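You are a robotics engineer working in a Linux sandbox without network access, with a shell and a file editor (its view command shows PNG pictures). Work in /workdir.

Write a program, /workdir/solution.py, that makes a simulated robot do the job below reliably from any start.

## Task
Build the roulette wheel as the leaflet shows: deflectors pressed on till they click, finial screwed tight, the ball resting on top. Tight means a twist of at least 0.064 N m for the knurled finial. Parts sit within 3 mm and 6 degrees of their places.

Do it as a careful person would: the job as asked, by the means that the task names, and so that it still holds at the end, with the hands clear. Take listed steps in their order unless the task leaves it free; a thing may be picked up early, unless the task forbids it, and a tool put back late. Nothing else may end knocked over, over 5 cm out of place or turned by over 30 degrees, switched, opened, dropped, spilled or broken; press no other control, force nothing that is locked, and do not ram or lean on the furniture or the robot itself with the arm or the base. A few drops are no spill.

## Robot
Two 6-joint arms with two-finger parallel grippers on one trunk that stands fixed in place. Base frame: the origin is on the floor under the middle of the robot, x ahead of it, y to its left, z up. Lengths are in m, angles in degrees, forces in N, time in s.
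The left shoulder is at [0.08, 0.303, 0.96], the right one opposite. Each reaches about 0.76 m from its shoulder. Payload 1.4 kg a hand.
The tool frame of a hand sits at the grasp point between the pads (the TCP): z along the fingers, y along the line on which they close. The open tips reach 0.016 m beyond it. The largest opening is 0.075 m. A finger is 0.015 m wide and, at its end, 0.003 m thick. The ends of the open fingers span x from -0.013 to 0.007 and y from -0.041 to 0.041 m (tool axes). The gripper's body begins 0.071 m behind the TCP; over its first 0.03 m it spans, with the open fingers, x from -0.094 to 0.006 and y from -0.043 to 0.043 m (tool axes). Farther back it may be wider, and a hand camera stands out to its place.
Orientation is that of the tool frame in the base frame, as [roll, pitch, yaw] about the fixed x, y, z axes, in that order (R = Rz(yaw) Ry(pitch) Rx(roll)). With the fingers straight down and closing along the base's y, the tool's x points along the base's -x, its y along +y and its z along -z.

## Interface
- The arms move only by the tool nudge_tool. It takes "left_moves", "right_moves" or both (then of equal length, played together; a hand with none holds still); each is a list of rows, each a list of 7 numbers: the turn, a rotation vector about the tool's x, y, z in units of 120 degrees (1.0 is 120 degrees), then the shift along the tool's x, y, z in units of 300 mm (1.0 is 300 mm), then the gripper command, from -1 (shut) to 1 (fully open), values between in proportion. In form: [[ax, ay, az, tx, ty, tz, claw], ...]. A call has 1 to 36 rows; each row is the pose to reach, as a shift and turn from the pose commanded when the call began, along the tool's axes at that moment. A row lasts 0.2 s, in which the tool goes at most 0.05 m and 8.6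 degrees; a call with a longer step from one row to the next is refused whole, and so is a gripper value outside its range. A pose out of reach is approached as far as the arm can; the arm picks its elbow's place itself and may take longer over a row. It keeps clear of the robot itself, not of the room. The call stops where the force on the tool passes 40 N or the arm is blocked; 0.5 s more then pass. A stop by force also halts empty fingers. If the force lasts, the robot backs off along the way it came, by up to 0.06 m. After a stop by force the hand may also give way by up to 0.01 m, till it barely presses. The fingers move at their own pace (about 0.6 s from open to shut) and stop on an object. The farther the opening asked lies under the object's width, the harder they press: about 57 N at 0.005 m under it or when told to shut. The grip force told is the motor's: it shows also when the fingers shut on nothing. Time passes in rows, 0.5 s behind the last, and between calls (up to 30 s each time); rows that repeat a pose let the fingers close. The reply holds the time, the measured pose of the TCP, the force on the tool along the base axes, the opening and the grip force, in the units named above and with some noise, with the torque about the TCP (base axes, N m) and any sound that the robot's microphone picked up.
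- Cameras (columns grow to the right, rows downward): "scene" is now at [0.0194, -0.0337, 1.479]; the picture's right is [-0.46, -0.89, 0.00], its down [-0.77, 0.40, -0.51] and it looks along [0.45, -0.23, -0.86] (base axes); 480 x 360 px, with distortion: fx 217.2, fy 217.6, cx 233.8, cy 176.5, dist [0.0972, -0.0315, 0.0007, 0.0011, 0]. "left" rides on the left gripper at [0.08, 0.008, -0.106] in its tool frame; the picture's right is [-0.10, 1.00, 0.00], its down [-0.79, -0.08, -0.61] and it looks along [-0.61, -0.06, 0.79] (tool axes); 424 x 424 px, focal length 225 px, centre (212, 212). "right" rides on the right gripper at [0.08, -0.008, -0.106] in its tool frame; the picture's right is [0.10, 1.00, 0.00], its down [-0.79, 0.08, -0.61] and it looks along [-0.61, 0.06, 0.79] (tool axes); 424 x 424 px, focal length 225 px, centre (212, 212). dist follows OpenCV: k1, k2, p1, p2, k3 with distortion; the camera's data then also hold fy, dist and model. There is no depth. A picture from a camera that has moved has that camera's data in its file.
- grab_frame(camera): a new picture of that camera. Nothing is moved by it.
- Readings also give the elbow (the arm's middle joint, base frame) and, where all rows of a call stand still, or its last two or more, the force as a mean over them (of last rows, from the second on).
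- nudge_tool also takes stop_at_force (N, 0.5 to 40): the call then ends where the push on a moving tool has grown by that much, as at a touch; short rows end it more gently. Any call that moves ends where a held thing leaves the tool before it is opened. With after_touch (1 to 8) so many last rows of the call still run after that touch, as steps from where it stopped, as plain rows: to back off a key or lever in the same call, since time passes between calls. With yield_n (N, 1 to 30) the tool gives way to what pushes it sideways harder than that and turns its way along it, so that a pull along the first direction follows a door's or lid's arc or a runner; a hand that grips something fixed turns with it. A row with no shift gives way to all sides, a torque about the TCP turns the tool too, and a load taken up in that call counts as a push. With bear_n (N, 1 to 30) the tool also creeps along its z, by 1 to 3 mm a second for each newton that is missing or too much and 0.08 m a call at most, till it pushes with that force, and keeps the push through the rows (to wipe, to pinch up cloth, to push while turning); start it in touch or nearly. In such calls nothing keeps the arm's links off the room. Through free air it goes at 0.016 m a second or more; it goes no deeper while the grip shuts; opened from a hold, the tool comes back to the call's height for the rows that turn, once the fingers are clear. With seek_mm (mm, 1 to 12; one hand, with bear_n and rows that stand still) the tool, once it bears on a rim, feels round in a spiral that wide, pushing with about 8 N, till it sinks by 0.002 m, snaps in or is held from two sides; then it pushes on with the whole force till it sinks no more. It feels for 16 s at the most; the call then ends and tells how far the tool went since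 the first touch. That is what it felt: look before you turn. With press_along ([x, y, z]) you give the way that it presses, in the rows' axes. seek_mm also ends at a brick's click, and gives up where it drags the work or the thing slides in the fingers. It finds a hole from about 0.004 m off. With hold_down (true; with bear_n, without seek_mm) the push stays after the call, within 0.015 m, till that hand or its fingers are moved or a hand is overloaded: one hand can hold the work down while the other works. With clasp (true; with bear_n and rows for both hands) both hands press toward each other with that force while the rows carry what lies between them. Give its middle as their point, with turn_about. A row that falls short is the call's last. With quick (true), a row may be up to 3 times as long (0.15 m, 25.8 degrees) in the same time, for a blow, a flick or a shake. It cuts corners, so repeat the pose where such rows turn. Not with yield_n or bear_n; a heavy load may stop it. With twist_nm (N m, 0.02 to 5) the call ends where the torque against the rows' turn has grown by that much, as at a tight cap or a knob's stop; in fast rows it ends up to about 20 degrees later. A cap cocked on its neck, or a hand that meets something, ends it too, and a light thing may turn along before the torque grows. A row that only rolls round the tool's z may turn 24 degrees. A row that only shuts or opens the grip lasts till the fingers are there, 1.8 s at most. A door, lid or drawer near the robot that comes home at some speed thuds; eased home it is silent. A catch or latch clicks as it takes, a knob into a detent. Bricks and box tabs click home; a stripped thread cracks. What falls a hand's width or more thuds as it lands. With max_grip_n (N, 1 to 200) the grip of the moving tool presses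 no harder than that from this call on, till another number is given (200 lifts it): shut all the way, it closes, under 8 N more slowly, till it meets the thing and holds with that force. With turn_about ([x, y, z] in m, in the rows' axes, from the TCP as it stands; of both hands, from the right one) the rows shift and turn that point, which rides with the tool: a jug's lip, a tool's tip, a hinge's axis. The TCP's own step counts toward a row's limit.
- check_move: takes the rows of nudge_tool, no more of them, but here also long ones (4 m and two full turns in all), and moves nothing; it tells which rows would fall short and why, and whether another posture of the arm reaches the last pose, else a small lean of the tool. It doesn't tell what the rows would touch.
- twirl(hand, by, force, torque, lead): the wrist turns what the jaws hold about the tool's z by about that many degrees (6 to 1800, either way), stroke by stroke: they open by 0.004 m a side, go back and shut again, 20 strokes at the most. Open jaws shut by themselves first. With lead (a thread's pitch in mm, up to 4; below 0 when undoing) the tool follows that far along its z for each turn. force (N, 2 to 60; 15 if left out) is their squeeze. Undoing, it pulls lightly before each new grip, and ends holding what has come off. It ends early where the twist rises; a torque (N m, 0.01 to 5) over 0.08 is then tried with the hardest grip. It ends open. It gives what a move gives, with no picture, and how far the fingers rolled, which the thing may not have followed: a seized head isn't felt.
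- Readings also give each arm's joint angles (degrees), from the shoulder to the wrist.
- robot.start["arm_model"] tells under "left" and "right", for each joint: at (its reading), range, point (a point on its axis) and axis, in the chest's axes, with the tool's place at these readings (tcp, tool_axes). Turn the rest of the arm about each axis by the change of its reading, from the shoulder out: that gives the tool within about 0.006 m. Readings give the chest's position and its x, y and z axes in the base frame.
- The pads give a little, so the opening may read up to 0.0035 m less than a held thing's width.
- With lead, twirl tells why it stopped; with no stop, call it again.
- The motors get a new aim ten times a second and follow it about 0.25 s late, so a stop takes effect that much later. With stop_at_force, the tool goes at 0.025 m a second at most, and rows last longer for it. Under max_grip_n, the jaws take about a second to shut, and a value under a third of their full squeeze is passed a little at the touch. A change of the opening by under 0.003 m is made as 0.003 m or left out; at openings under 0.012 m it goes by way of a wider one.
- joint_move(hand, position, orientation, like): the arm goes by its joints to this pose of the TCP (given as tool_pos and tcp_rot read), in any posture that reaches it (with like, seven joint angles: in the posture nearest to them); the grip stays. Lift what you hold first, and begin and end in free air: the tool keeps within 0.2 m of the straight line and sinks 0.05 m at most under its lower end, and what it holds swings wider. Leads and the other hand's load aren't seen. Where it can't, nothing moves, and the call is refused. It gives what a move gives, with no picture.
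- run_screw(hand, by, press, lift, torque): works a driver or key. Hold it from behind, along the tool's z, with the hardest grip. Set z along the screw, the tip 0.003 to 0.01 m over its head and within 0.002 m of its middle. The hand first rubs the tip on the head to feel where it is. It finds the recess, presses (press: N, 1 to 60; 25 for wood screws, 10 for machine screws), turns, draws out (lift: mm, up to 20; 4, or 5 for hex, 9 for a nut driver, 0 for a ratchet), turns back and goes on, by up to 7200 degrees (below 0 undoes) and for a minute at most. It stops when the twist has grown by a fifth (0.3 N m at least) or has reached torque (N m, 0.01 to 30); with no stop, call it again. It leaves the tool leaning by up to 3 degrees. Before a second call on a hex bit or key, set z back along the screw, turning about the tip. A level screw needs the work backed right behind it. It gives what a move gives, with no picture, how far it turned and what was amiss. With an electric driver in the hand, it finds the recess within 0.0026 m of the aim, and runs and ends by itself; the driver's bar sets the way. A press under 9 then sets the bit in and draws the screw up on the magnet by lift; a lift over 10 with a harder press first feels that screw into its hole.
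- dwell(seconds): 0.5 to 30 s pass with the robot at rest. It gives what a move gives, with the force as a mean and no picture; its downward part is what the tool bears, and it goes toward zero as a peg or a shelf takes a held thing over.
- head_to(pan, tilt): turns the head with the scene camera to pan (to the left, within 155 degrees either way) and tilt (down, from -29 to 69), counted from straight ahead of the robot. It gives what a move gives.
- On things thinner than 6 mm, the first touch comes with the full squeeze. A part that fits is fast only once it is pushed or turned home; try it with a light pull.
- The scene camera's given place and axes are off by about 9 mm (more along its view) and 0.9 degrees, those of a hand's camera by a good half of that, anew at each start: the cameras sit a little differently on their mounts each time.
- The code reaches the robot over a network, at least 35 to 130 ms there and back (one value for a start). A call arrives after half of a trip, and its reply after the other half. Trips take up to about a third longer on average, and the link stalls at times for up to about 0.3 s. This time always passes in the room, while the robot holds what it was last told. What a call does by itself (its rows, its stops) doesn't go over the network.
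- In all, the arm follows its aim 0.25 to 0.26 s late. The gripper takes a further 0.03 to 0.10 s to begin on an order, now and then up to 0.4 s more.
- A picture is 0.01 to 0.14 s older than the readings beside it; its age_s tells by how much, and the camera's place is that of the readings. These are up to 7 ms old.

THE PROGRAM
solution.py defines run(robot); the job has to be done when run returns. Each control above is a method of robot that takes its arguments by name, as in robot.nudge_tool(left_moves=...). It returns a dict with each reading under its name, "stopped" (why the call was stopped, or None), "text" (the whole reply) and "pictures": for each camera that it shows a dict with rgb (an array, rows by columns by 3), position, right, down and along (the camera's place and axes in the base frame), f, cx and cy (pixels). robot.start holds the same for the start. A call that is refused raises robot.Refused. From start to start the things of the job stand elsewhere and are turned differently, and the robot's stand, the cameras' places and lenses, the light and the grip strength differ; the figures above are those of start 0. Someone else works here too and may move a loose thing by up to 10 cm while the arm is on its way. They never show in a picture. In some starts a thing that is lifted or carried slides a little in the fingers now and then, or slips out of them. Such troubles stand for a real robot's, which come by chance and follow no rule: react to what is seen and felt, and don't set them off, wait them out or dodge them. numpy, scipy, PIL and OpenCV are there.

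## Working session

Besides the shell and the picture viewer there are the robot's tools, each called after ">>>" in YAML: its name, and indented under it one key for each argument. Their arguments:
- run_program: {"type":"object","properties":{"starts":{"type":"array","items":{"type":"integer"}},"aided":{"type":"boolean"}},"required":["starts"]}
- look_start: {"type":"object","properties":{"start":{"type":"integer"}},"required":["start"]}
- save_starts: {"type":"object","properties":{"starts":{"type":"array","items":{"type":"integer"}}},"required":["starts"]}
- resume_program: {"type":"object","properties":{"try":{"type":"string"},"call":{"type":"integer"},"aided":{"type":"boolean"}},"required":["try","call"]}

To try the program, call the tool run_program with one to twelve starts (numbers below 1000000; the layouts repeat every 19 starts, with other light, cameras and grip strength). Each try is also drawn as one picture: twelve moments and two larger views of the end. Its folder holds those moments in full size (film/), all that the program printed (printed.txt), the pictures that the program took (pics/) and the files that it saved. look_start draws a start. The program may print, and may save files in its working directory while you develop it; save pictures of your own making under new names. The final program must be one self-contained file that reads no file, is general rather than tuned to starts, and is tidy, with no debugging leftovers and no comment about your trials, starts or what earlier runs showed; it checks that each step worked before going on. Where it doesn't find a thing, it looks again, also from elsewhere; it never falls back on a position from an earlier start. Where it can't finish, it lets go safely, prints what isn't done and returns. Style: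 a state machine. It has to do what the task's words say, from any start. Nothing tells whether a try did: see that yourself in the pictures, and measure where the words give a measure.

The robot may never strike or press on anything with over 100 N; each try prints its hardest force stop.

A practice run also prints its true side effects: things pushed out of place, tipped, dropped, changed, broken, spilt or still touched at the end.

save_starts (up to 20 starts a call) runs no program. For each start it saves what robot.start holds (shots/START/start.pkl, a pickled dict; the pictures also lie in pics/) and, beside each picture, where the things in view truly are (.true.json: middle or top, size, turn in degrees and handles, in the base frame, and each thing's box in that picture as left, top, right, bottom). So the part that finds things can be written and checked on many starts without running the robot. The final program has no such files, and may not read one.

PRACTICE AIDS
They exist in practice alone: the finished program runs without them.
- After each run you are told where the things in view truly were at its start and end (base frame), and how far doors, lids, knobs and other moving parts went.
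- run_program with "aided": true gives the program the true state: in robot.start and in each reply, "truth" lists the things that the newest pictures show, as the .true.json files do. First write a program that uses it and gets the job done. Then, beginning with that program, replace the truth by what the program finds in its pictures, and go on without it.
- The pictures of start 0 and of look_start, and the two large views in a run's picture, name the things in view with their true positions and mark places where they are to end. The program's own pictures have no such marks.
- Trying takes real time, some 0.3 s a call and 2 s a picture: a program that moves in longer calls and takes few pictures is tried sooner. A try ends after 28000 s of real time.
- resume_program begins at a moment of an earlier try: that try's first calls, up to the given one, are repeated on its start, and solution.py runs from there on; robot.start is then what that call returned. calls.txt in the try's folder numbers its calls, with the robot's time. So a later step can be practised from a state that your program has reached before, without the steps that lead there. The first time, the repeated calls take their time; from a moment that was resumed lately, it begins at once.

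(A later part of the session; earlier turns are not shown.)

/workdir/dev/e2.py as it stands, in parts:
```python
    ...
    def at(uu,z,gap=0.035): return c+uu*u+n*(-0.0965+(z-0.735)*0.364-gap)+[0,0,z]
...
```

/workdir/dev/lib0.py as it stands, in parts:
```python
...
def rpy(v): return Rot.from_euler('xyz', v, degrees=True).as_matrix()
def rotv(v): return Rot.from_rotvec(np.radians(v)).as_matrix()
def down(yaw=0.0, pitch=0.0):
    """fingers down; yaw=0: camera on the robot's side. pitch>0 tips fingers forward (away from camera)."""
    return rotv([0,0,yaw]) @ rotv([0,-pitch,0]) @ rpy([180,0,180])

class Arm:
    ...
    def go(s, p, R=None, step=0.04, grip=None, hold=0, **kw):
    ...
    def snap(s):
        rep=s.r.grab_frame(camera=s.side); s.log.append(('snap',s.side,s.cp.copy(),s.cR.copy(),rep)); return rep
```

```bash
cd /workdir/dev && cat > kin.py <<'EOF'
class Kin:
    IDX=[0,1,3,4,5,6]
    def __init__(s, m, chest=(0,0,0.96)):
        i=s.IDX
        s.at=np.radians(np.array(m['at'])[i]); s.rng=np.radians(np.array(m['range'])[i])
        s.pt=np.array(m['point'])[i]+chest; s.ax=np.array(m['axis'])[i]; s.ax/=np.linalg.norm(s.ax,axis=1)[:,None]
        s.tcp=np.array(m['tcp'])+chest; s.R0=Rot.from_matrix(np.array(m['tool_axes']).T).as_matrix()
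    def fk(s,q,full=False):
        R=np.eye(3); t=np.zeros(3); P=[];A=[]
        for k in range(6):
            P.append(R@s.pt[k]+t); A.append(R@s.ax[k])
            Rk=cv2.Rodrigues(s.ax[k]*(q[k]-s.at[k]))[0]
            t=t+R@(s.pt[k]-Rk@s.pt[k]); R=R@Rk
        p=R@s.tcp+t; Rt=R@s.R0
        if not full: return p,Rt
        P=np.array(P);A=np.array(A)
        return p,Rt,np.vstack([np.cross(A,p-P).T,A.T]),P
    def ik(s,p,R,q0=None):
        if q0 is None:
            a=math.atan2(p[1]-s.pt[0][1],p[0]-s.pt[0][0])*s.ax[0][2]
            q0=np.array([a,0.5,1.4,1.0,1.57,0])
        q=q0.copy()
        for it in range(60):
            pp,RR,J,_=s.fk(q,True)
            e=np.r_[p-pp,cv2.Rodrigues(R@RR.T)[0].ravel()*0.3]; J[3:]*=0.3
            if np.linalg.norm(e)<1e-4: break
            dq=J.T@np.linalg.solve(J@J.T+1e-4*np.eye(6),e)
            q=np.clip(q+dq*min(1,0.4/np.abs(dq).max()),s.rng[:,0],s.rng[:,1])
        return q,np.linalg.norm(e)
EOF
cat > t_kin.py <<'EOF'
exec(open('lib0.py').read()); exec(open('kin.py').read())
import json
s=pickle.load(open('../shots/0/start.pkl','rb'))
K={a:Kin(s['arm_model'][a]) for a in ('left','right')}
log=pickle.load(open('../runs/004_start0/log.pkl','rb'))
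for l in log[::4]:
    if l[0]=='go':
        r=l[4]; q=np.radians(np.array(r['right_joint angles'])[Kin.IDX]); p,R=K['right'].fk(q)
        print(np.round((p-r['right_tool_pos'])*1e3,1), np.round(Rot.from_matrix(R@rpy(r['right_tcp_rot']).T).as_rotvec(degrees=True),2))
k=K['right']
print(k.fk(np.radians([0,0,90,90,90,0]),True))
# max radial reach vs pitch and height
for z in (0.745,0.80,0.86,0.92,1.0):
    out=[]
    for pitch in (0,10,20,30,40,50,60,70):
        best=0;lo=None
        for r in np.arange(0.10,0.85,0.01):
            q,e=k.ik(np.array([0.06+r,-0.3,z]),down(0,pitch))
            if e<5e-4 and q[2]>np.radians(12):
                best=r; lo=lo or r
        out.append('%d:%.2f-%.2f'%(pitch,lo,best))
    print(z,out)
for yaw in (45,90,110):
  for z in (0.745,0.86):
    best=0
    for r in np.arange(0.3,0.85,0.005):
        q,e=k.ik(np.array([0.06+r,-0.3,z]),down(yaw,0))
        if e<5e-4 and q[2]>np.radians(12): best=r
    print('yaw',yaw,z,best)
EOF
python3 t_kin.py
```

```text
[-0.1  0.   0. ] [0.01 0.04 0.  ]
[-0.  -0.3 -0.3] [-0.01  0.07 -0.02]
[ 0.3  0.2 -0. ] [-0.01  0.02  0.08]
[-0.   0.1  0.1] [ 0.05 -0.04  0.03]
(array([ 0.28100904, -0.29993393,  1.0436953 ]), array([[-9.99999988e-01, -5.86381998e-05, -1.40871667e-04],
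       [-5.86519753e-05,  9.99999993e-01,  9.77855961e-05],
       [ 1.40865932e-04,  9.77938574e-05, -9.99999985e-01]]), array([[-6.60685300e-05,  8.36953006e-02, -1.80297445e-01,
        -2.40305881e-01,  3.34241176e-07,  3.93128023e-05],
       [ 2.21009035e-01,  3.03283375e-06, -6.53336773e-06,
        -8.70786988e-06, -1.66316405e-01,  4.40109512e-02],
       [ 0.00000000e+00, -2.01046584e-01, -2.01052088e-01,
         4.40261179e-02, -2.75056639e-05,  4.21908111e-06],
       [ 0.00000000e+00, -3.62366073e-05, -3.62366073e-05,
        -3.62366073e-05, -9.99999995e-01, -1.36011420e-04],
       [ 0.00000000e+00,  9.99999999e-01,  9.99999999e-01,
         9.99999999e-01, -2.02694938e-06,  9.59858383e-05],
       [ 1.00000000e+00,  0.00000000e+00, -9.93689638e-19,
        -8.00204136e-18,  1.04478831e-04, -9.99999986e-01]]), array([[ 0.06      , -0.3       ,  0.9191    ],
       [ 0.07996245, -0.29997833,  0.96      ],
       [ 0.07995695, -0.29998301,  1.22399275],
       [ 0.32503515, -0.29995309,  1.28400118],
       [ 0.36449154, -0.29996127,  1.21000298],
       [ 0.3250378 , -0.29998582,  1.17469616]]))
0.745 ['0:0.10-0.49', '10:0.10-0.53', '20:0.15-0.57', '30:0.19-0.61', '40:0.23-0.65', '50:0.26-0.69', '60:0.33-0.71', '70:0.43-0.73']
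0.8 ['0:0.10-0.48', '10:0.10-0.52', '20:0.10-0.57', '30:0.15-0.61', '40:0.21-0.65', '50:0.26-0.69', '60:0.30-0.72', '70:0.37-0.74']
0.86 ['0:0.10-0.47', '10:0.10-0.51', '20:0.10-0.55', '30:0.10-0.60', '40:0.11-0.64', '50:0.16-0.68', '60:0.27-0.71', '70:0.32-0.74']
0.92 ['0:0.10-0.44', '10:0.10-0.49', '20:0.10-0.53', '30:0.10-0.58', '40:0.10-0.62', '50:0.13-0.67', '60:0.17-0.70', '70:0.21-0.74']
1.0 ['0:0.10-0.35', '10:0.10-0.43', '20:0.10-0.49', '30:0.10-0.54', '40:0.10-0.59', '50:0.10-0.63', '60:0.11-0.68', '70:0.17-0.72']
yaw 45 0.745 0.5000000000000002
yaw 45 0.86 0.48000000000000015
yaw 90 0.745 0.5300000000000002
yaw 90 0.86 0.5100000000000002
yaw 110 0.745 0.5450000000000002
yaw 110 0.86 0.5250000000000001
```

```bash
cd /workdir/dev && cat > e2.py <<'EOF'
def run(robot):
    log=[]
    A=Arm(robot,'right',log); K=Kin(robot.start['arm_model']['right'])
    A.go([0.40,-0.35,1.0],down(0))
    c=np.array([0.696,-0.4,0]); yaw=-3; a=math.radians(yaw)
    n=np.array([math.cos(a),math.sin(a),0]); u=np.array([-math.sin(a),math.cos(a),0])
    def at(uu,z,gap=0.035): return c+uu*u+n*(-0.0965+(z-0.735)*0.364-gap)+[0,0,z]
    def view(p,pitch):
        for pt in range(pitch,75,5):
            if K.ik(p,down(yaw,pt))[1]<3e-4:
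                A.go(p,down(yaw,pt),hold=1); A.snap(); return
        print('no',p)
    us=[0.16,0.08,0,-0.08,-0.16]
    A.go(at(0.16,1.03,0.12),down(yaw,50))
    for uu in us: view(at(uu,1.025,0.01),50)
    for uu in us[::-1]: view(at(uu,0.94),45)
    for uu in us: view(at(uu,0.88,0.035),30)
    A.go(at(-0.16,1.0,0.12))
    A.go([0.40,-0.35,1.0],down(0,0))
    pickle.dump(log,open('log.pkl','wb'))
EOF
cat lib0.py kin.py e2.py > ../solution.py
```

```text
(no output)
```

>>> run_program:
  starts: [3]
  aided: true

```text
start 3: the program ran to its end; ended at 28 s after 34 calls; force stops 0; side effects: none; picture: runs/005_start3/film.png
truly, at the start (base frame, m): roulette bowl middle [0.367, -0.317, 0.797], turned -92.0 degrees; white spacer middle [0.429, -0.496, 0.741], turned -48.0 degrees; numbered wheel middle [0.429, -0.66, 0.752], turned -112.0 degrees; wooden cone middle [0.346, -0.102, 0.755], turned -86.0 degrees; brass turret middle [0.571, -0.101, 0.747], turned -62.0 degrees; cross handle middle [0.421, -0.065, 0.74], turned -60.0 degrees; red collar middle [0.575, -0.143, 0.738], turned 55.0 degrees; roulette ball middle [0.258, -0.502, 0.753], turned -112.0 degrees; knurled finial middle [0.258, -0.124, 0.747], turned 122.0 degrees; diamond deflector middle [0.368, -0.144, 0.74], turned -157.0 degrees; diamond deflector middle [0.44, 0.014, 0.74], turned -98.0 degrees; diamond deflector middle [0.384, 0.105, 0.74], turned 0.0 degrees; diamond deflector middle [0.541, -0.01, 0.74], turned 96.0 degrees; ball stand middle [0.258, -0.502, 0.741], turned -112.0 degrees; roulette leaflet middle [0.696, -0.4, 0.868], turned -93.0 degrees; brown chip carrier middle [0.506, 0.72, 0.87], turned -60.0 degrees
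truly, at the end (base frame, m): roulette bowl middle [0.367, -0.317, 0.797], turned -92.0 degrees; white spacer middle [0.429, -0.496, 0.741], turned -48.0 degrees; ball bearing middle [0.265, -0.645, 0.74], turned 24.0 degrees; numbered wheel middle [0.429, -0.66, 0.752], turned -112.0 degrees; wooden cone middle [0.346, -0.102, 0.755], turned -86.0 degrees; brass turret middle [0.571, -0.101, 0.747], turned -62.0 degrees; cross handle middle [0.421, -0.065, 0.74], turned -60.0 degrees; red collar middle [0.575, -0.143, 0.738], turned 55.0 degrees; knurled finial middle [0.258, -0.124, 0.747], turned 122.0 degrees; diamond deflector middle [0.44, 0.014, 0.74], turned -98.0 degrees; diamond deflector middle [0.384, 0.105, 0.74], turned 0.0 degrees; diamond deflector middle [0.541, -0.01, 0.74], turned 96.0 degrees; roulette leaflet middle [0.696, -0.4, 0.868], turned -93.0 degrees; brown chip carrier middle [0.506, 0.72, 0.87], turned -60.0 degrees
 mm [ 1.8  0.5 -3.7] rot err [-0.   0.4 -0.2] F [2.6 0.  0.8] q [-1.5 52.9  0.  33.  39.4 91.5  1. ] None [] 6.4
right cmd [ 0.6951 -0.4     1.025 ] err mm [ 0.5 -0.8  1.6] rot err [-0.1 -0.1 -0.4] F [-1.6 -0.8  0. ] q [-10.2  55.1   0.   27.9  42.1  84.5  -4. ] None [] 7.7
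right cmd [ 0.6909 -0.4798  1.025 ] err mm [-0.1  0.1 -7.6] rot err [ 0.4  1.1 -0.3] F [-0.3  0.7 -0.1] q [-18.7  53.9   0.   35.   33.1  76.6  -7.9] None [] 9.0
right cmd [ 0.6867 -0.5597  1.025 ] err mm [-1.5  0.6  1.1] rot err [ 0.1  0.3 -0.4] F [-1.6  1.3 -0.6] q [-27.   60.5   0.   24.6  32.2  68.7 -10.5] None [] 10.6
right cmd [ 0.6308 -0.5568  0.94  ] err mm [2.2 2.8 4.4] rot err [ 0.  -0.8  0.3] F [0.2 0.1 0.1] q [-27.3  59.8   0.   31.8  45.3  72.7 -17.6] None [] 12.1
right cmd [ 0.635  -0.4769  0.94  ] err mm [ 0.8  1.3 -2.2] rot err [ 0.1 -0.   0.4] F [ 1.5 -1.4  0. ] q [-19.4  47.7   0.   55.5  33.1  78.2 -11.9] None [] 13.6
right cmd [ 0.6392 -0.397   0.94  ] err mm [ 0.3  0.9 -5. ] rot err [0.2 0.4 0.4] F [ 2.1 -0.5 -0.6] q [-10.6  42.8   0.   64.6  28.3  84.2  -5.7] None [] 14.9
right cmd [ 0.6434 -0.3171  0.94  ] err mm [-1.   1.  -4.5] rot err [0.1 0.4 0.5] F [ 0.   0.1 -0.6] q [-1.5 41.2  0.  67.4 26.8 90.7  0.8] None [] 16.1
right cmd [ 0.6476 -0.2372  0.94  ] err mm [0. 0. 1.] rot err [ 0.1 -0.3  0.4] F [-4.3 -0.4 -1.5] q [ 7.6 43.2  0.  63.  29.  97.2  7.3] None [] 17.8
right cmd [ 0.6258 -0.2361  0.88  ] err mm [-0.8 -0.2  3. ] rot err [-0.2 -0.8  0.2] F [-2.7 -0.4 -0.1] q [ 7.3 53.5  0.  51.4 44.7 95.3  8.6] None [] 19.2
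right cmd [ 0.6216 -0.316   0.88  ] err mm [ 0.1  1.  -4.7] rot err [-0.1  0.6 -0.2] F [ 0.4  0.1 -0.7] q [-1.3 52.8  0.  54.  43.8 91.1  1.5] None [] 20.7
right cmd [ 0.6174 -0.3959  0.88  ] err mm [ 0.2 -0.4  3.8] rot err [-0.3 -0.3 -0.5] F [-4.5  0.8 -1.2] q [-10.2  53.1   0.   51.8  45.   86.8  -6. ] None [] 22.0
right cmd [ 0.6132 -0.4758  0.88  ] err mm [0.8 1.1 1.9] rot err [-0.3 -0.1 -0.3] F [-5.2  0.7 -1.7] q [-18.6  60.4   0.   38.4  52.   82.6 -13.5] None [] 23.3
right cmd [ 0.609  -0.5557  0.88  ] err mm [-0.5  0.5  1.4] rot err [ 0.   0.1 -0.3] F [-1.9  1.7  0.7] q [-27.2  66.3   0.   28.6  52.6  76.5 -20. ] None [] 24.8
right cmd [ 0.5678 -0.5535  1.    ] err mm [  8.5   1.1 -30.1] rot err [-0.1 -0.2 -0.3] F [-1.7  1.3  0.3] q [-28.6  61.5   0.   17.   68.9  75.7 -21.2] None [] 26.4
right cmd [ 0.4  -0.35  1.  ] err mm [ 12.2   1.4 -31.9] rot err [ 0.3 -0.2  0.2] F [ 0.2 -0.4  0.4] q [-7.1 28.7  0.  71.2 79.9 89.7 -7.3] None [] 28.4
```

```bash
cd /workdir && python3 -c "
import cv2,numpy as np,glob
fs=sorted(glob.glob('runs/005_start3/pics/*_right.png'))[1:]
print(len(fs))
ims=[cv2.rotate(cv2.imread(f),cv2.ROTATE_180)[150:,60:380] for f in fs]
cv2.imwrite('pics/leaf.png',np.vstack([np.hstack(ims[:5]),np.hstack(ims[5:10][::-1]),np.hstack(ims[10:15])]))
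"
```

```text
15
```

View /workdir/pics/leaf.png

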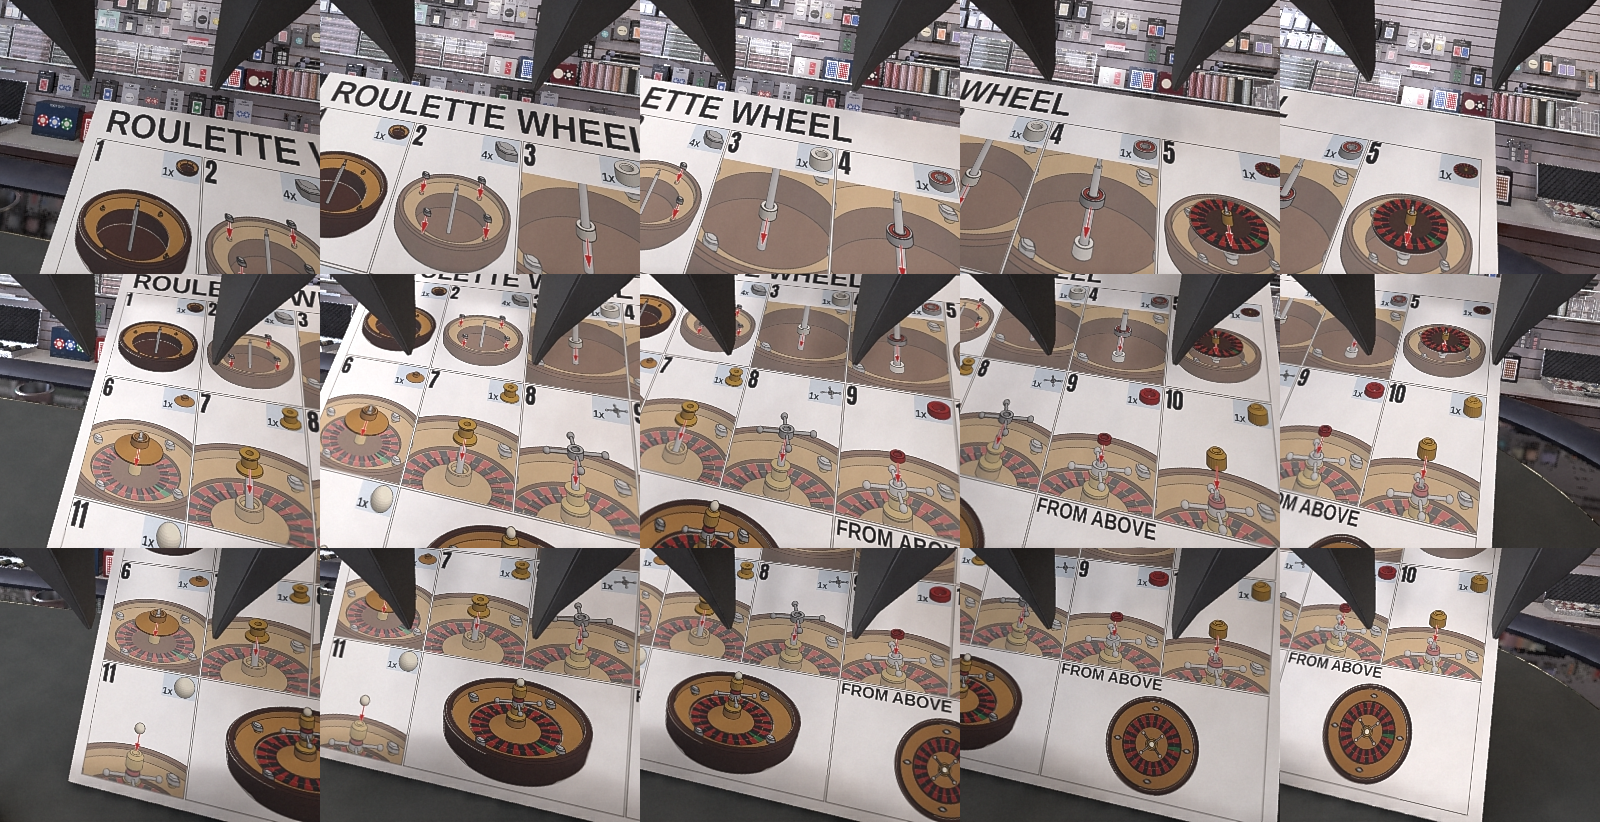

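```bash
cd /workdir && python3 -c "
import cv2,numpy as np,glob
fs=sorted(glob.glob('runs/005_start3/pics/*_right.png'))[1:]
ims=[cv2.rotate(cv2.imread(f),cv2.ROTATE_180)[150:,60:380] for f in fs]
def z(i,x,y,w=150): 
    c=ims[i][max(0,y):y+w,x:x+w]; c=cv2.copyMakeBorder(c,0,w-c.shape[0],0,w-c.shape[1],0)
    return cv2.resize(c,(525,525),interpolation=cv2.INTER_CUBIC)
cv2.imwrite('pics/leaf2.png',np.vstack([np.hstack([z(0,60,124),z(1,60,124),z(3,70,124)]),np.hstack([z(11,122,110),z(13,120,120),z(7,60,100,170)])]))
"
```

```text
(no output)
```

View /workdir/pics/leaf2.png

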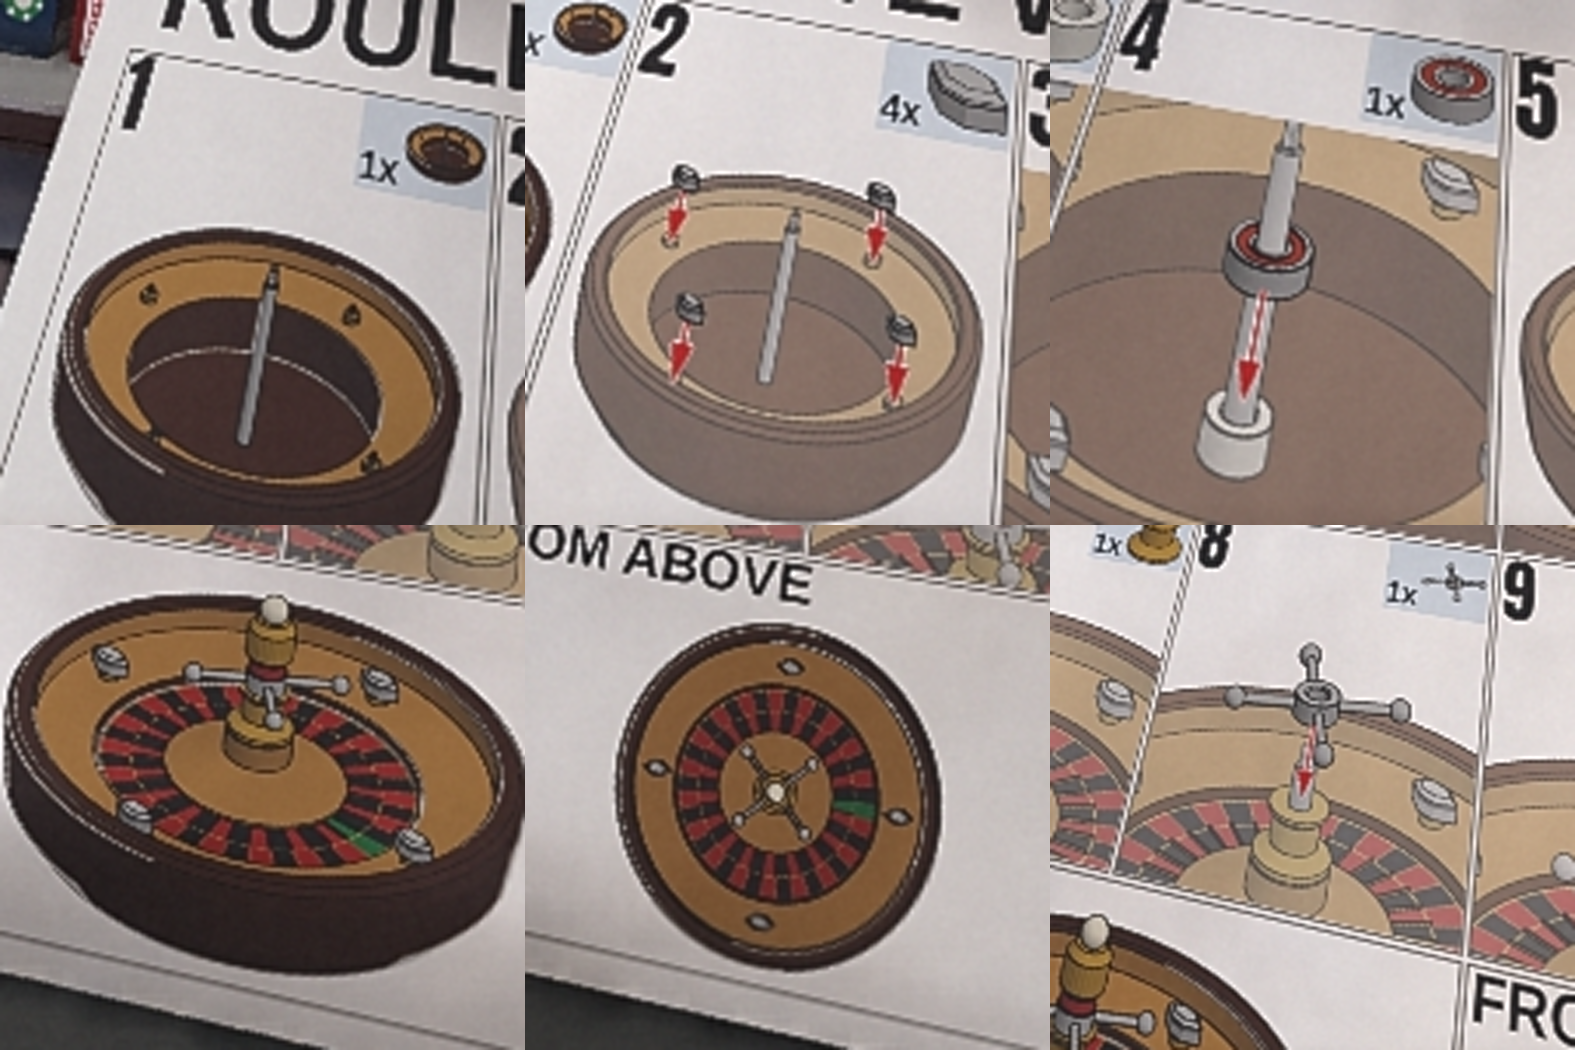

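```bash
cd /workdir/dev && cat > e3.py <<'EOF'
def run(robot):
    log=[]
    A=Arm(robot,'right',log); K=Kin(robot.start['arm_model']['right'])
    A.go([0.35,-0.35,1.0],down(0))
    def view(p,pitch=0,up=0.025,fw=0.02,dyaw=0,zs=0.93):
        p=np.array(p,float)
        yaw=math.degrees(math.atan2(p[1]+0.3,p[0]-0.06))+dyaw
        t=p+[0,0,up]+rotv([0,0,yaw])@[fw,0,0]
        for pt in range(pitch,75,5):
            if K.ik(t,down(yaw,pt))[1]<3e-4 and K.ik(np.r_[t[:2],zs],down(yaw,pt))[1]<3e-4:
                A.go(np.r_[A.cp[:2],max(zs,A.cp[2])]); A.go(np.r_[t[:2],zs],down(yaw,pt)); A.go(t,hold=1); A.snap(); return
        print('no',p)
    view([0.35,-0.636,0.747]); view([0.315,-0.682,0.747]); view([0.35,-0.57,0.761]); view([0.505,-0.65,0.769])
    view([0.434,-0.383,0.859],up=0.03); view([0.434,-0.383,0.859],pitch=35,up=0.03)
    view([0.434,-0.383+0.105,0.80],up=0.035,fw=0.01); view([0.434-0.105,-0.383,0.80],up=0.035,fw=0.01);view([0.434+0.105,-0.383,0.80],up=0.035,fw=0.0)
    view([0.319,-0.162,0.763]); view([0.44,-0.15,0.746]); view([0.41,-0.05,0.76]); view([0.468,-0.038,0.746]); view([0.562,-0.026,0.746]); view([0.581,-0.119,0.759]);view([0.504,0.044,0.746])
    A.go(np.r_[A.cp[:2],0.93])
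    pickle.dump(log,open('log.pkl','wb'))
EOF
cat lib0.py kin.py e3.py > ../solution.py
```

```text
(no output)
```

>>> run_program:
  starts: [0]
  aided: true

```text
start 0: the program ran to its end; ended at 77 s after 66 calls; force stops 0; side effects: none; picture: runs/006_start0/film.png
truly, at the start (base frame, m): roulette bowl middle [0.434, -0.383, 0.797], turned -90.0 degrees; white spacer middle [0.35, -0.636, 0.741], turned 166.0 degrees; ball bearing middle [0.315, -0.682, 0.74], turned -172.0 degrees; numbered wheel middle [0.505, -0.65, 0.752], turned -94.0 degrees; wooden cone middle [0.319, -0.162, 0.749], turned -94.0 degrees; brass turret middle [0.41, -0.05, 0.747], turned 104.0 degrees; cross handle middle [0.44, -0.15, 0.74], turned 177.0 degrees; red collar middle [0.562, -0.026, 0.738], turned -53.0 degrees; roulette ball middle [0.35, -0.57, 0.753], turned -119.0 degrees; knurled finial middle [0.581, -0.119, 0.747], turned -111.0 degrees; diamond deflector middle [0.468, -0.038, 0.74], turned 63.0 degrees; diamond deflector middle [0.504, 0.044, 0.74], turned 151.0 degrees; ball stand middle [0.35, -0.57, 0.741], turned -119.0 degrees; brown chip carrier middle [0.556, 0.67, 0.87], turned -60.0 degrees
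truly, at the end (base frame, m): roulette bowl middle [0.434, -0.383, 0.797], turned -90.0 degrees; white spacer middle [0.35, -0.636, 0.741], turned 166.0 degrees; ball bearing middle [0.315, -0.682, 0.74], turned -172.0 degrees; numbered wheel middle [0.505, -0.65, 0.752], turned -94.0 degrees; wooden cone middle [0.319, -0.162, 0.749], turned -94.0 degrees; brass turret middle [0.41, -0.05, 0.747], turned 104.0 degrees; cross handle middle [0.44, -0.15, 0.74], turned 177.0 degrees; red collar middle [0.562, -0.026, 0.738], turned -53.0 degrees; knurled finial middle [0.581, -0.119, 0.747], turned -111.0 degrees; diamond deflector middle [0.468, -0.038, 0.74], turned 63.0 degrees; diamond deflector middle [0.649, -0.068, 0.74], turned 177.0 degrees; diamond deflector middle [0.504, 0.044, 0.74], turned 151.0 degrees; price card middle [0.578, 0.625, 0.96], turned -62.0 degrees; brown chip carrier middle [0.556, 0.67, 0.87], turned -60.0 degrees
21.6 56.1  0.  69.3 54.4 90.1  0.1] None [] 52.8
right cmd [ 0.4586 -0.1427  0.93  ] err mm [ 0.9 -0.7  1. ] rot err [-0.  -0.5 -0. ] F [-3.7 -1.1 -1.8] q [21.5 50.1  0.  44.1 85.4 90.2  0. ] None [] 54.4
right cmd [ 0.4263 -0.0384  0.93  ] err mm [ 0.6 -1.4  0.8] rot err [ 0.1  0.1 -0.2] F [-4.4 -2.3 -1.3] q [35.3 51.   0.  41.9 82.2 89.9  0. ] None [] 55.6
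right cmd [ 0.4263 -0.0384  0.785 ] err mm [1.  0.5 3.1] rot err [ 0.2 -0.3 -0.1] F [0.9 1.  0.9] q [35.5 54.2  0.  68.7 51.6 90.   0.1] None [] 57.2
right cmd [ 0.4263 -0.0384  0.93  ] err mm [-0.3 -1.8  0.6] rot err [ 0.1 -0.2 -0.1] F [-5.1 -2.9 -1. ] q [35.4 50.1  0.  43.5 81.2 90.   0. ] None [] 59.0
right cmd [ 0.4848 -0.0272  0.93  ] err mm [-0.5  0.6  0.5] rot err [ 0.1 -0.1  0.1] F [-4.6 -2.8 -1.3] q [32.8 57.8  0.  29.1 78.  90.   0. ] None [] 60.0
right cmd [ 0.4848 -0.0272  0.771 ] err mm [-0.1  1.   2.4] rot err [ 0.1 -0.3 -0. ] F [ 2.4  1.8 -0.5] q [32.8 58.6  0.  63.8 42.3 90.1  0.1] None [] 61.7
right cmd [ 0.4848 -0.0272  0.93  ] err mm [ 1.  -0.3  2.9] rot err [ 0.2 -0.5 -0. ] F [-4.2 -2.9 -0.8] q [32.6 57.4  0.  29.2 77.9 90.1 -0.1] None [] 63.3
right cmd [ 0.5796 -0.0164  0.93  ] err mm [0.3 1.4 1.4] rot err [-0.  -0.3  0.1] F [5.  2.8 0.7] q [28.8 58.   0.  33.6 53.3 90.2  0. ] None [] 64.5
right cmd [ 0.5796 -0.0164  0.771 ] err mm [0.5 0.3 3.3] rot err [-0.1 -0.2 -0.1] F [ 0.8  1.  -0.2] q [28.7 62.2  0.  61.7 21.  90.2  0. ] None [] 66.1
right cmd [ 0.5796 -0.0164  0.93  ] err mm [ 0.9 -0.8  4.3] rot err [ 0.2 -0.8 -0.1] F [ 4.2  2.5 -0.1] q [28.6 56.5  0.  36.1 51.7 90.1 -0.1] None [] 68.0
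right cmd [ 0.5999 -0.1124  0.93  ] err mm [1.1 0.7 2.3] rot err [ 0.1 -0.4  0.2] F [-6.6 -2.5 -1.9] q [19.2 58.5  0.  30.6 60.5 89.9 -0.2] None [] 69.2
right cmd [ 0.5999 -0.1124  0.784 ] err mm [2.3 1.1 4.9] rot err [ 0.1 -0.6  0.2] F [0.4 0.8 0.5] q [19.2 60.   0.  60.7 28.7 90.1 -0.1] None [] 70.8
right cmd [ 0.5999 -0.1124  0.93  ] err mm [0.2 0.3 6.1] rot err [ 0.1 -0.8  0.1] F [-5.4 -1.8 -1. ] q [19.2 57.2  0.  32.3 59.7 90.  -0.2] None [] 72.4
right cmd [0.5198 0.0562 0.93  ] err mm [-0.1 -2.3  2.3] rot err [ 0.   0.1 -0.3] F [3.4 2.  1.1] q [37.6 52.2  0.  44.1 48.8 90.1  0.2] None [] 74.0
right cmd [0.5198 0.0562 0.771 ] err mm [0.9 1.1 3.3] rot err [ 0.3 -0.3 -0.2] F [1.6 0.1 0.6] q [37.8 59.4  0.  67.3 17.8 90.1  0.3] None [] 75.7
right cmd [0.5198 0.0562 0.93  ] err mm [-1.3 -1.2 -4.7] rot err [-0.1  0.3 -0.1] F [-3.9 -3.5 -1.4] q [37.7 52.1  0.  45.8 47.3 90.   0.1] None [] 77.2
```

```bash
cd /workdir && python3 -c "
import cv2,numpy as np,glob
fs=sorted(glob.glob('runs/006_start0/pics/*_right.png'))[1:]
print(fs)
ims=[cv2.rotate(cv2.imread(f),cv2.ROTATE_180) for f in fs]
cv2.imwrite('pics/parts.png',np.vstack([np.hstack(ims[k*4:k*4+4]) for k in range(4)]))
"
```

```text
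['runs/006_start0/pics/006_right.png', 'runs/006_start0/pics/011_right.png', 'runs/006_start0/pics/015_right.png', 'runs/006_start0/pics/020_right.png', 'runs/006_start0/pics/025_right.png', 'runs/006_start0/pics/030_right.png', 'runs/006_start0/pics/035_right.png', 'runs/006_start0/pics/039_right.png', 'runs/006_start0/pics/044_right.png', 'runs/006_start0/pics/049_right.png', 'runs/006_start0/pics/054_right.png', 'runs/006_start0/pics/058_right.png', 'runs/006_start0/pics/063_right.png', 'runs/006_start0/pics/068_right.png', 'runs/006_start0/pics/073_right.png', 'runs/006_start0/pics/077_right.png']
```

View /workdir/pics/parts.png

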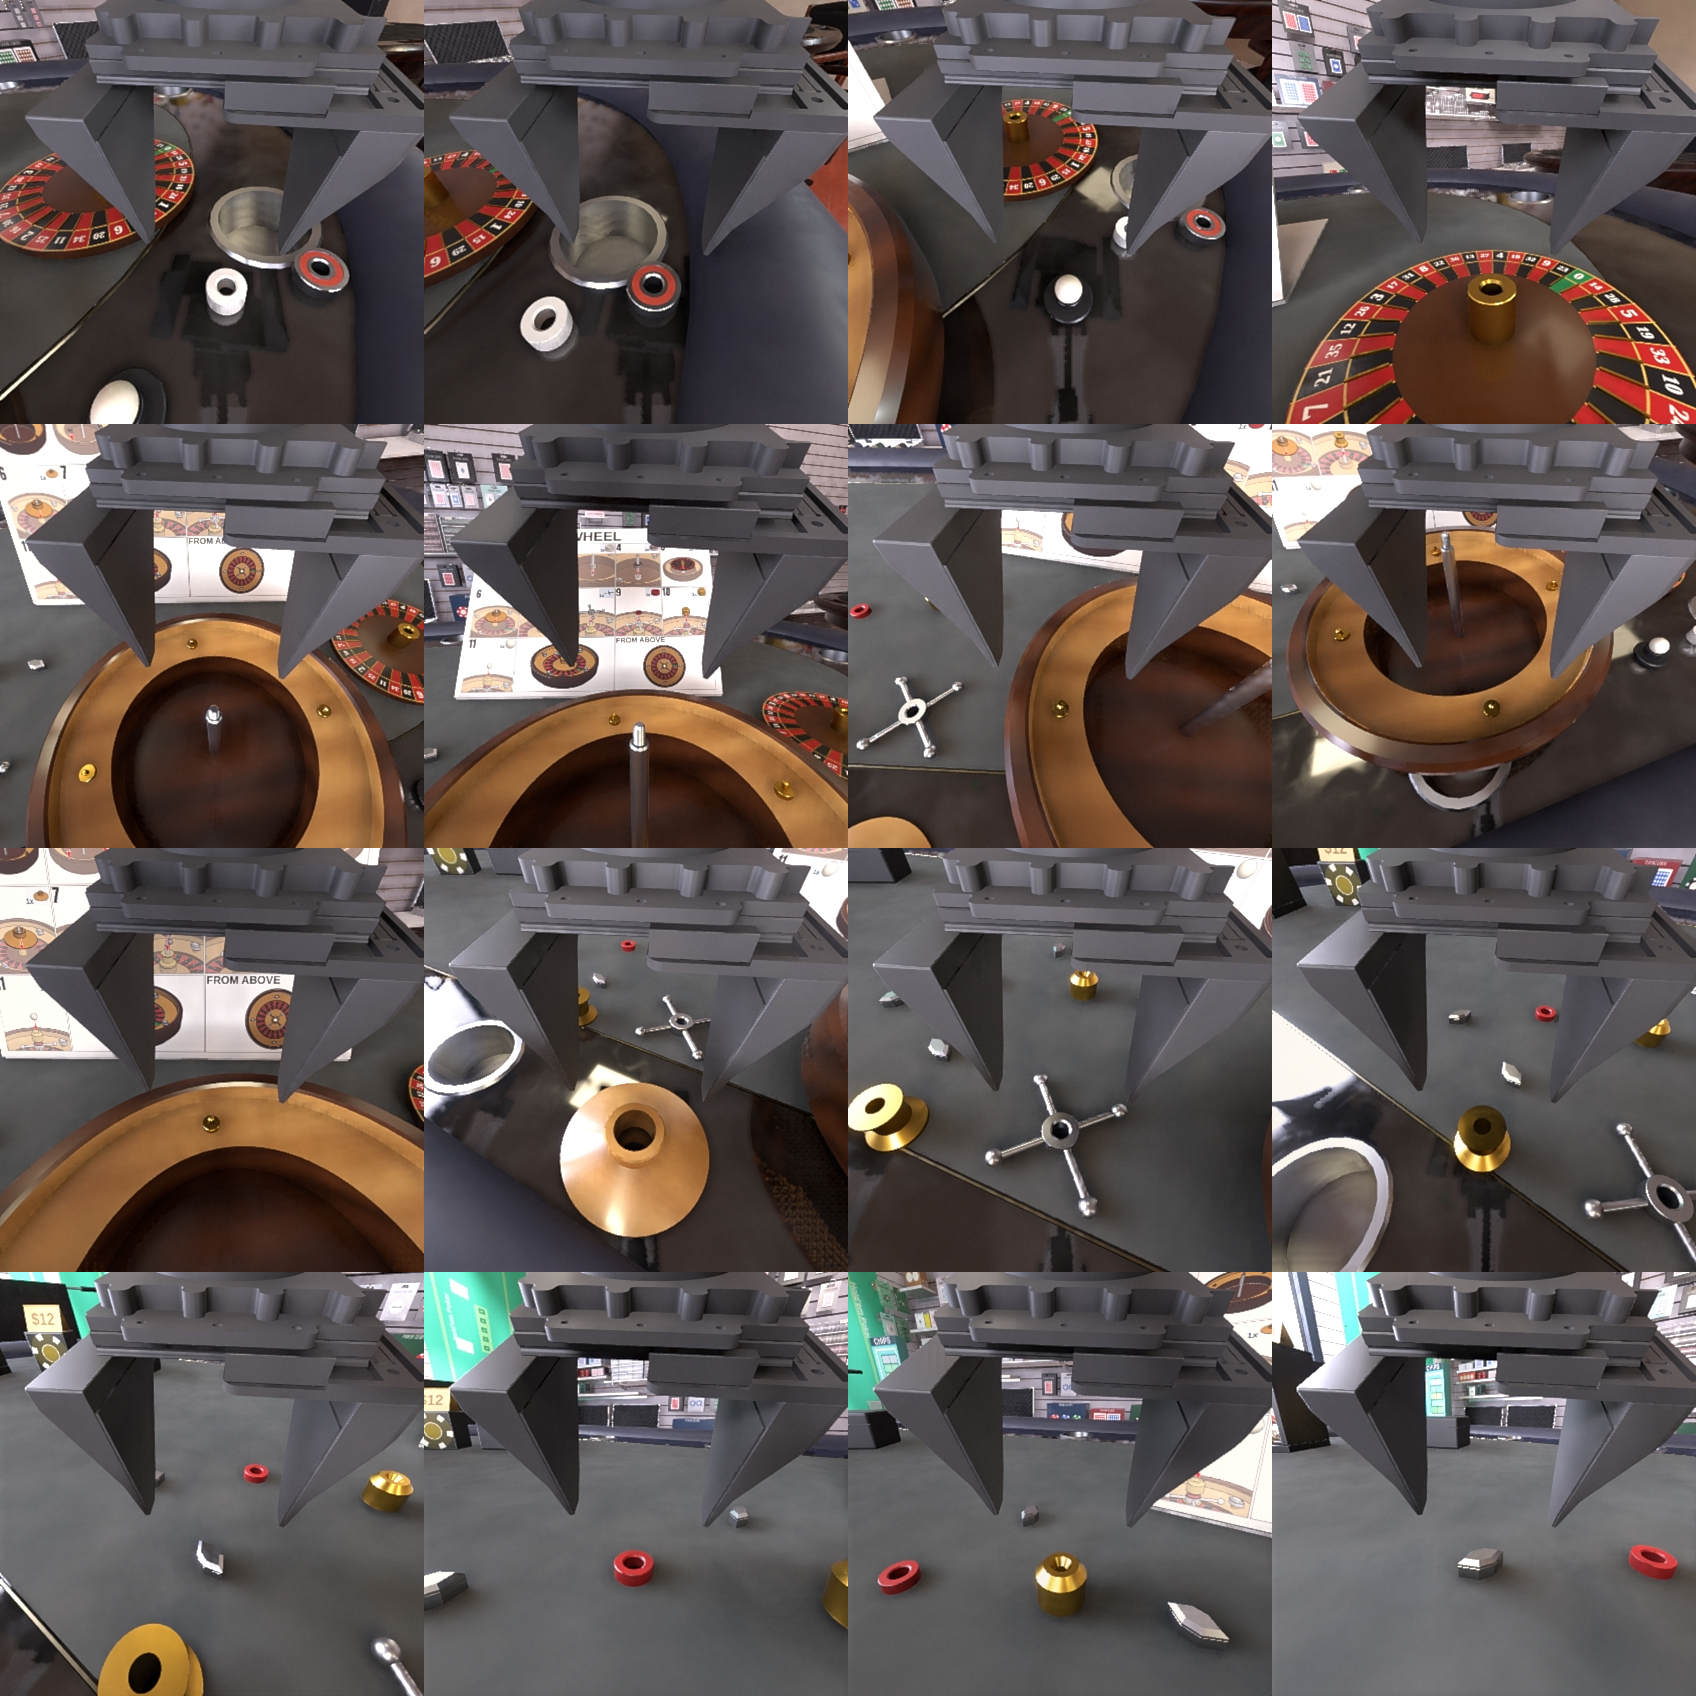

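```bash
cd /workdir && python3 -c "
import cv2,numpy as np,glob
fs=sorted(glob.glob('runs/006_start0/pics/*_right.png'))[1:]
ims=[cv2.rotate(cv2.imread(f),cv2.ROTATE_180) for f in fs]
def z(i,x,y,w=70): 
    c=cv2.getRectSubPix(ims[i],(w,w),(x,y))
    return cv2.resize(c,(400,400),interpolation=cv2.INTER_CUBIC)
L=[z(5,215,320),z(5,360,364,40),z(6,212,284,40),z(7,219,284,40),z(12,210,286,50),z(14,350,350,80),z(15,208,290,60),z(14,212,310,80),z(11,210,290,80),z(10,212,284,60),z(1,230,290,70),z(3,220,310,80),z(9,211,287,90),z(2,220,295,70),z(10,42,265,90),z(12,386,218,70)]
cv2.imwrite('pics/z.png',np.vstack([np.hstack(L[k*4:k*4+4]) for k in range(4)]))
ims=[cv2.imread(f'shots/{i}/pics/000_right.png') for i in range(12)]
cv2.imwrite('pics/z2.png',np.vstack([np.hstack(ims[k*4:k*4+4]) for k in range(3)]))
"
```

```text
(no output)
```

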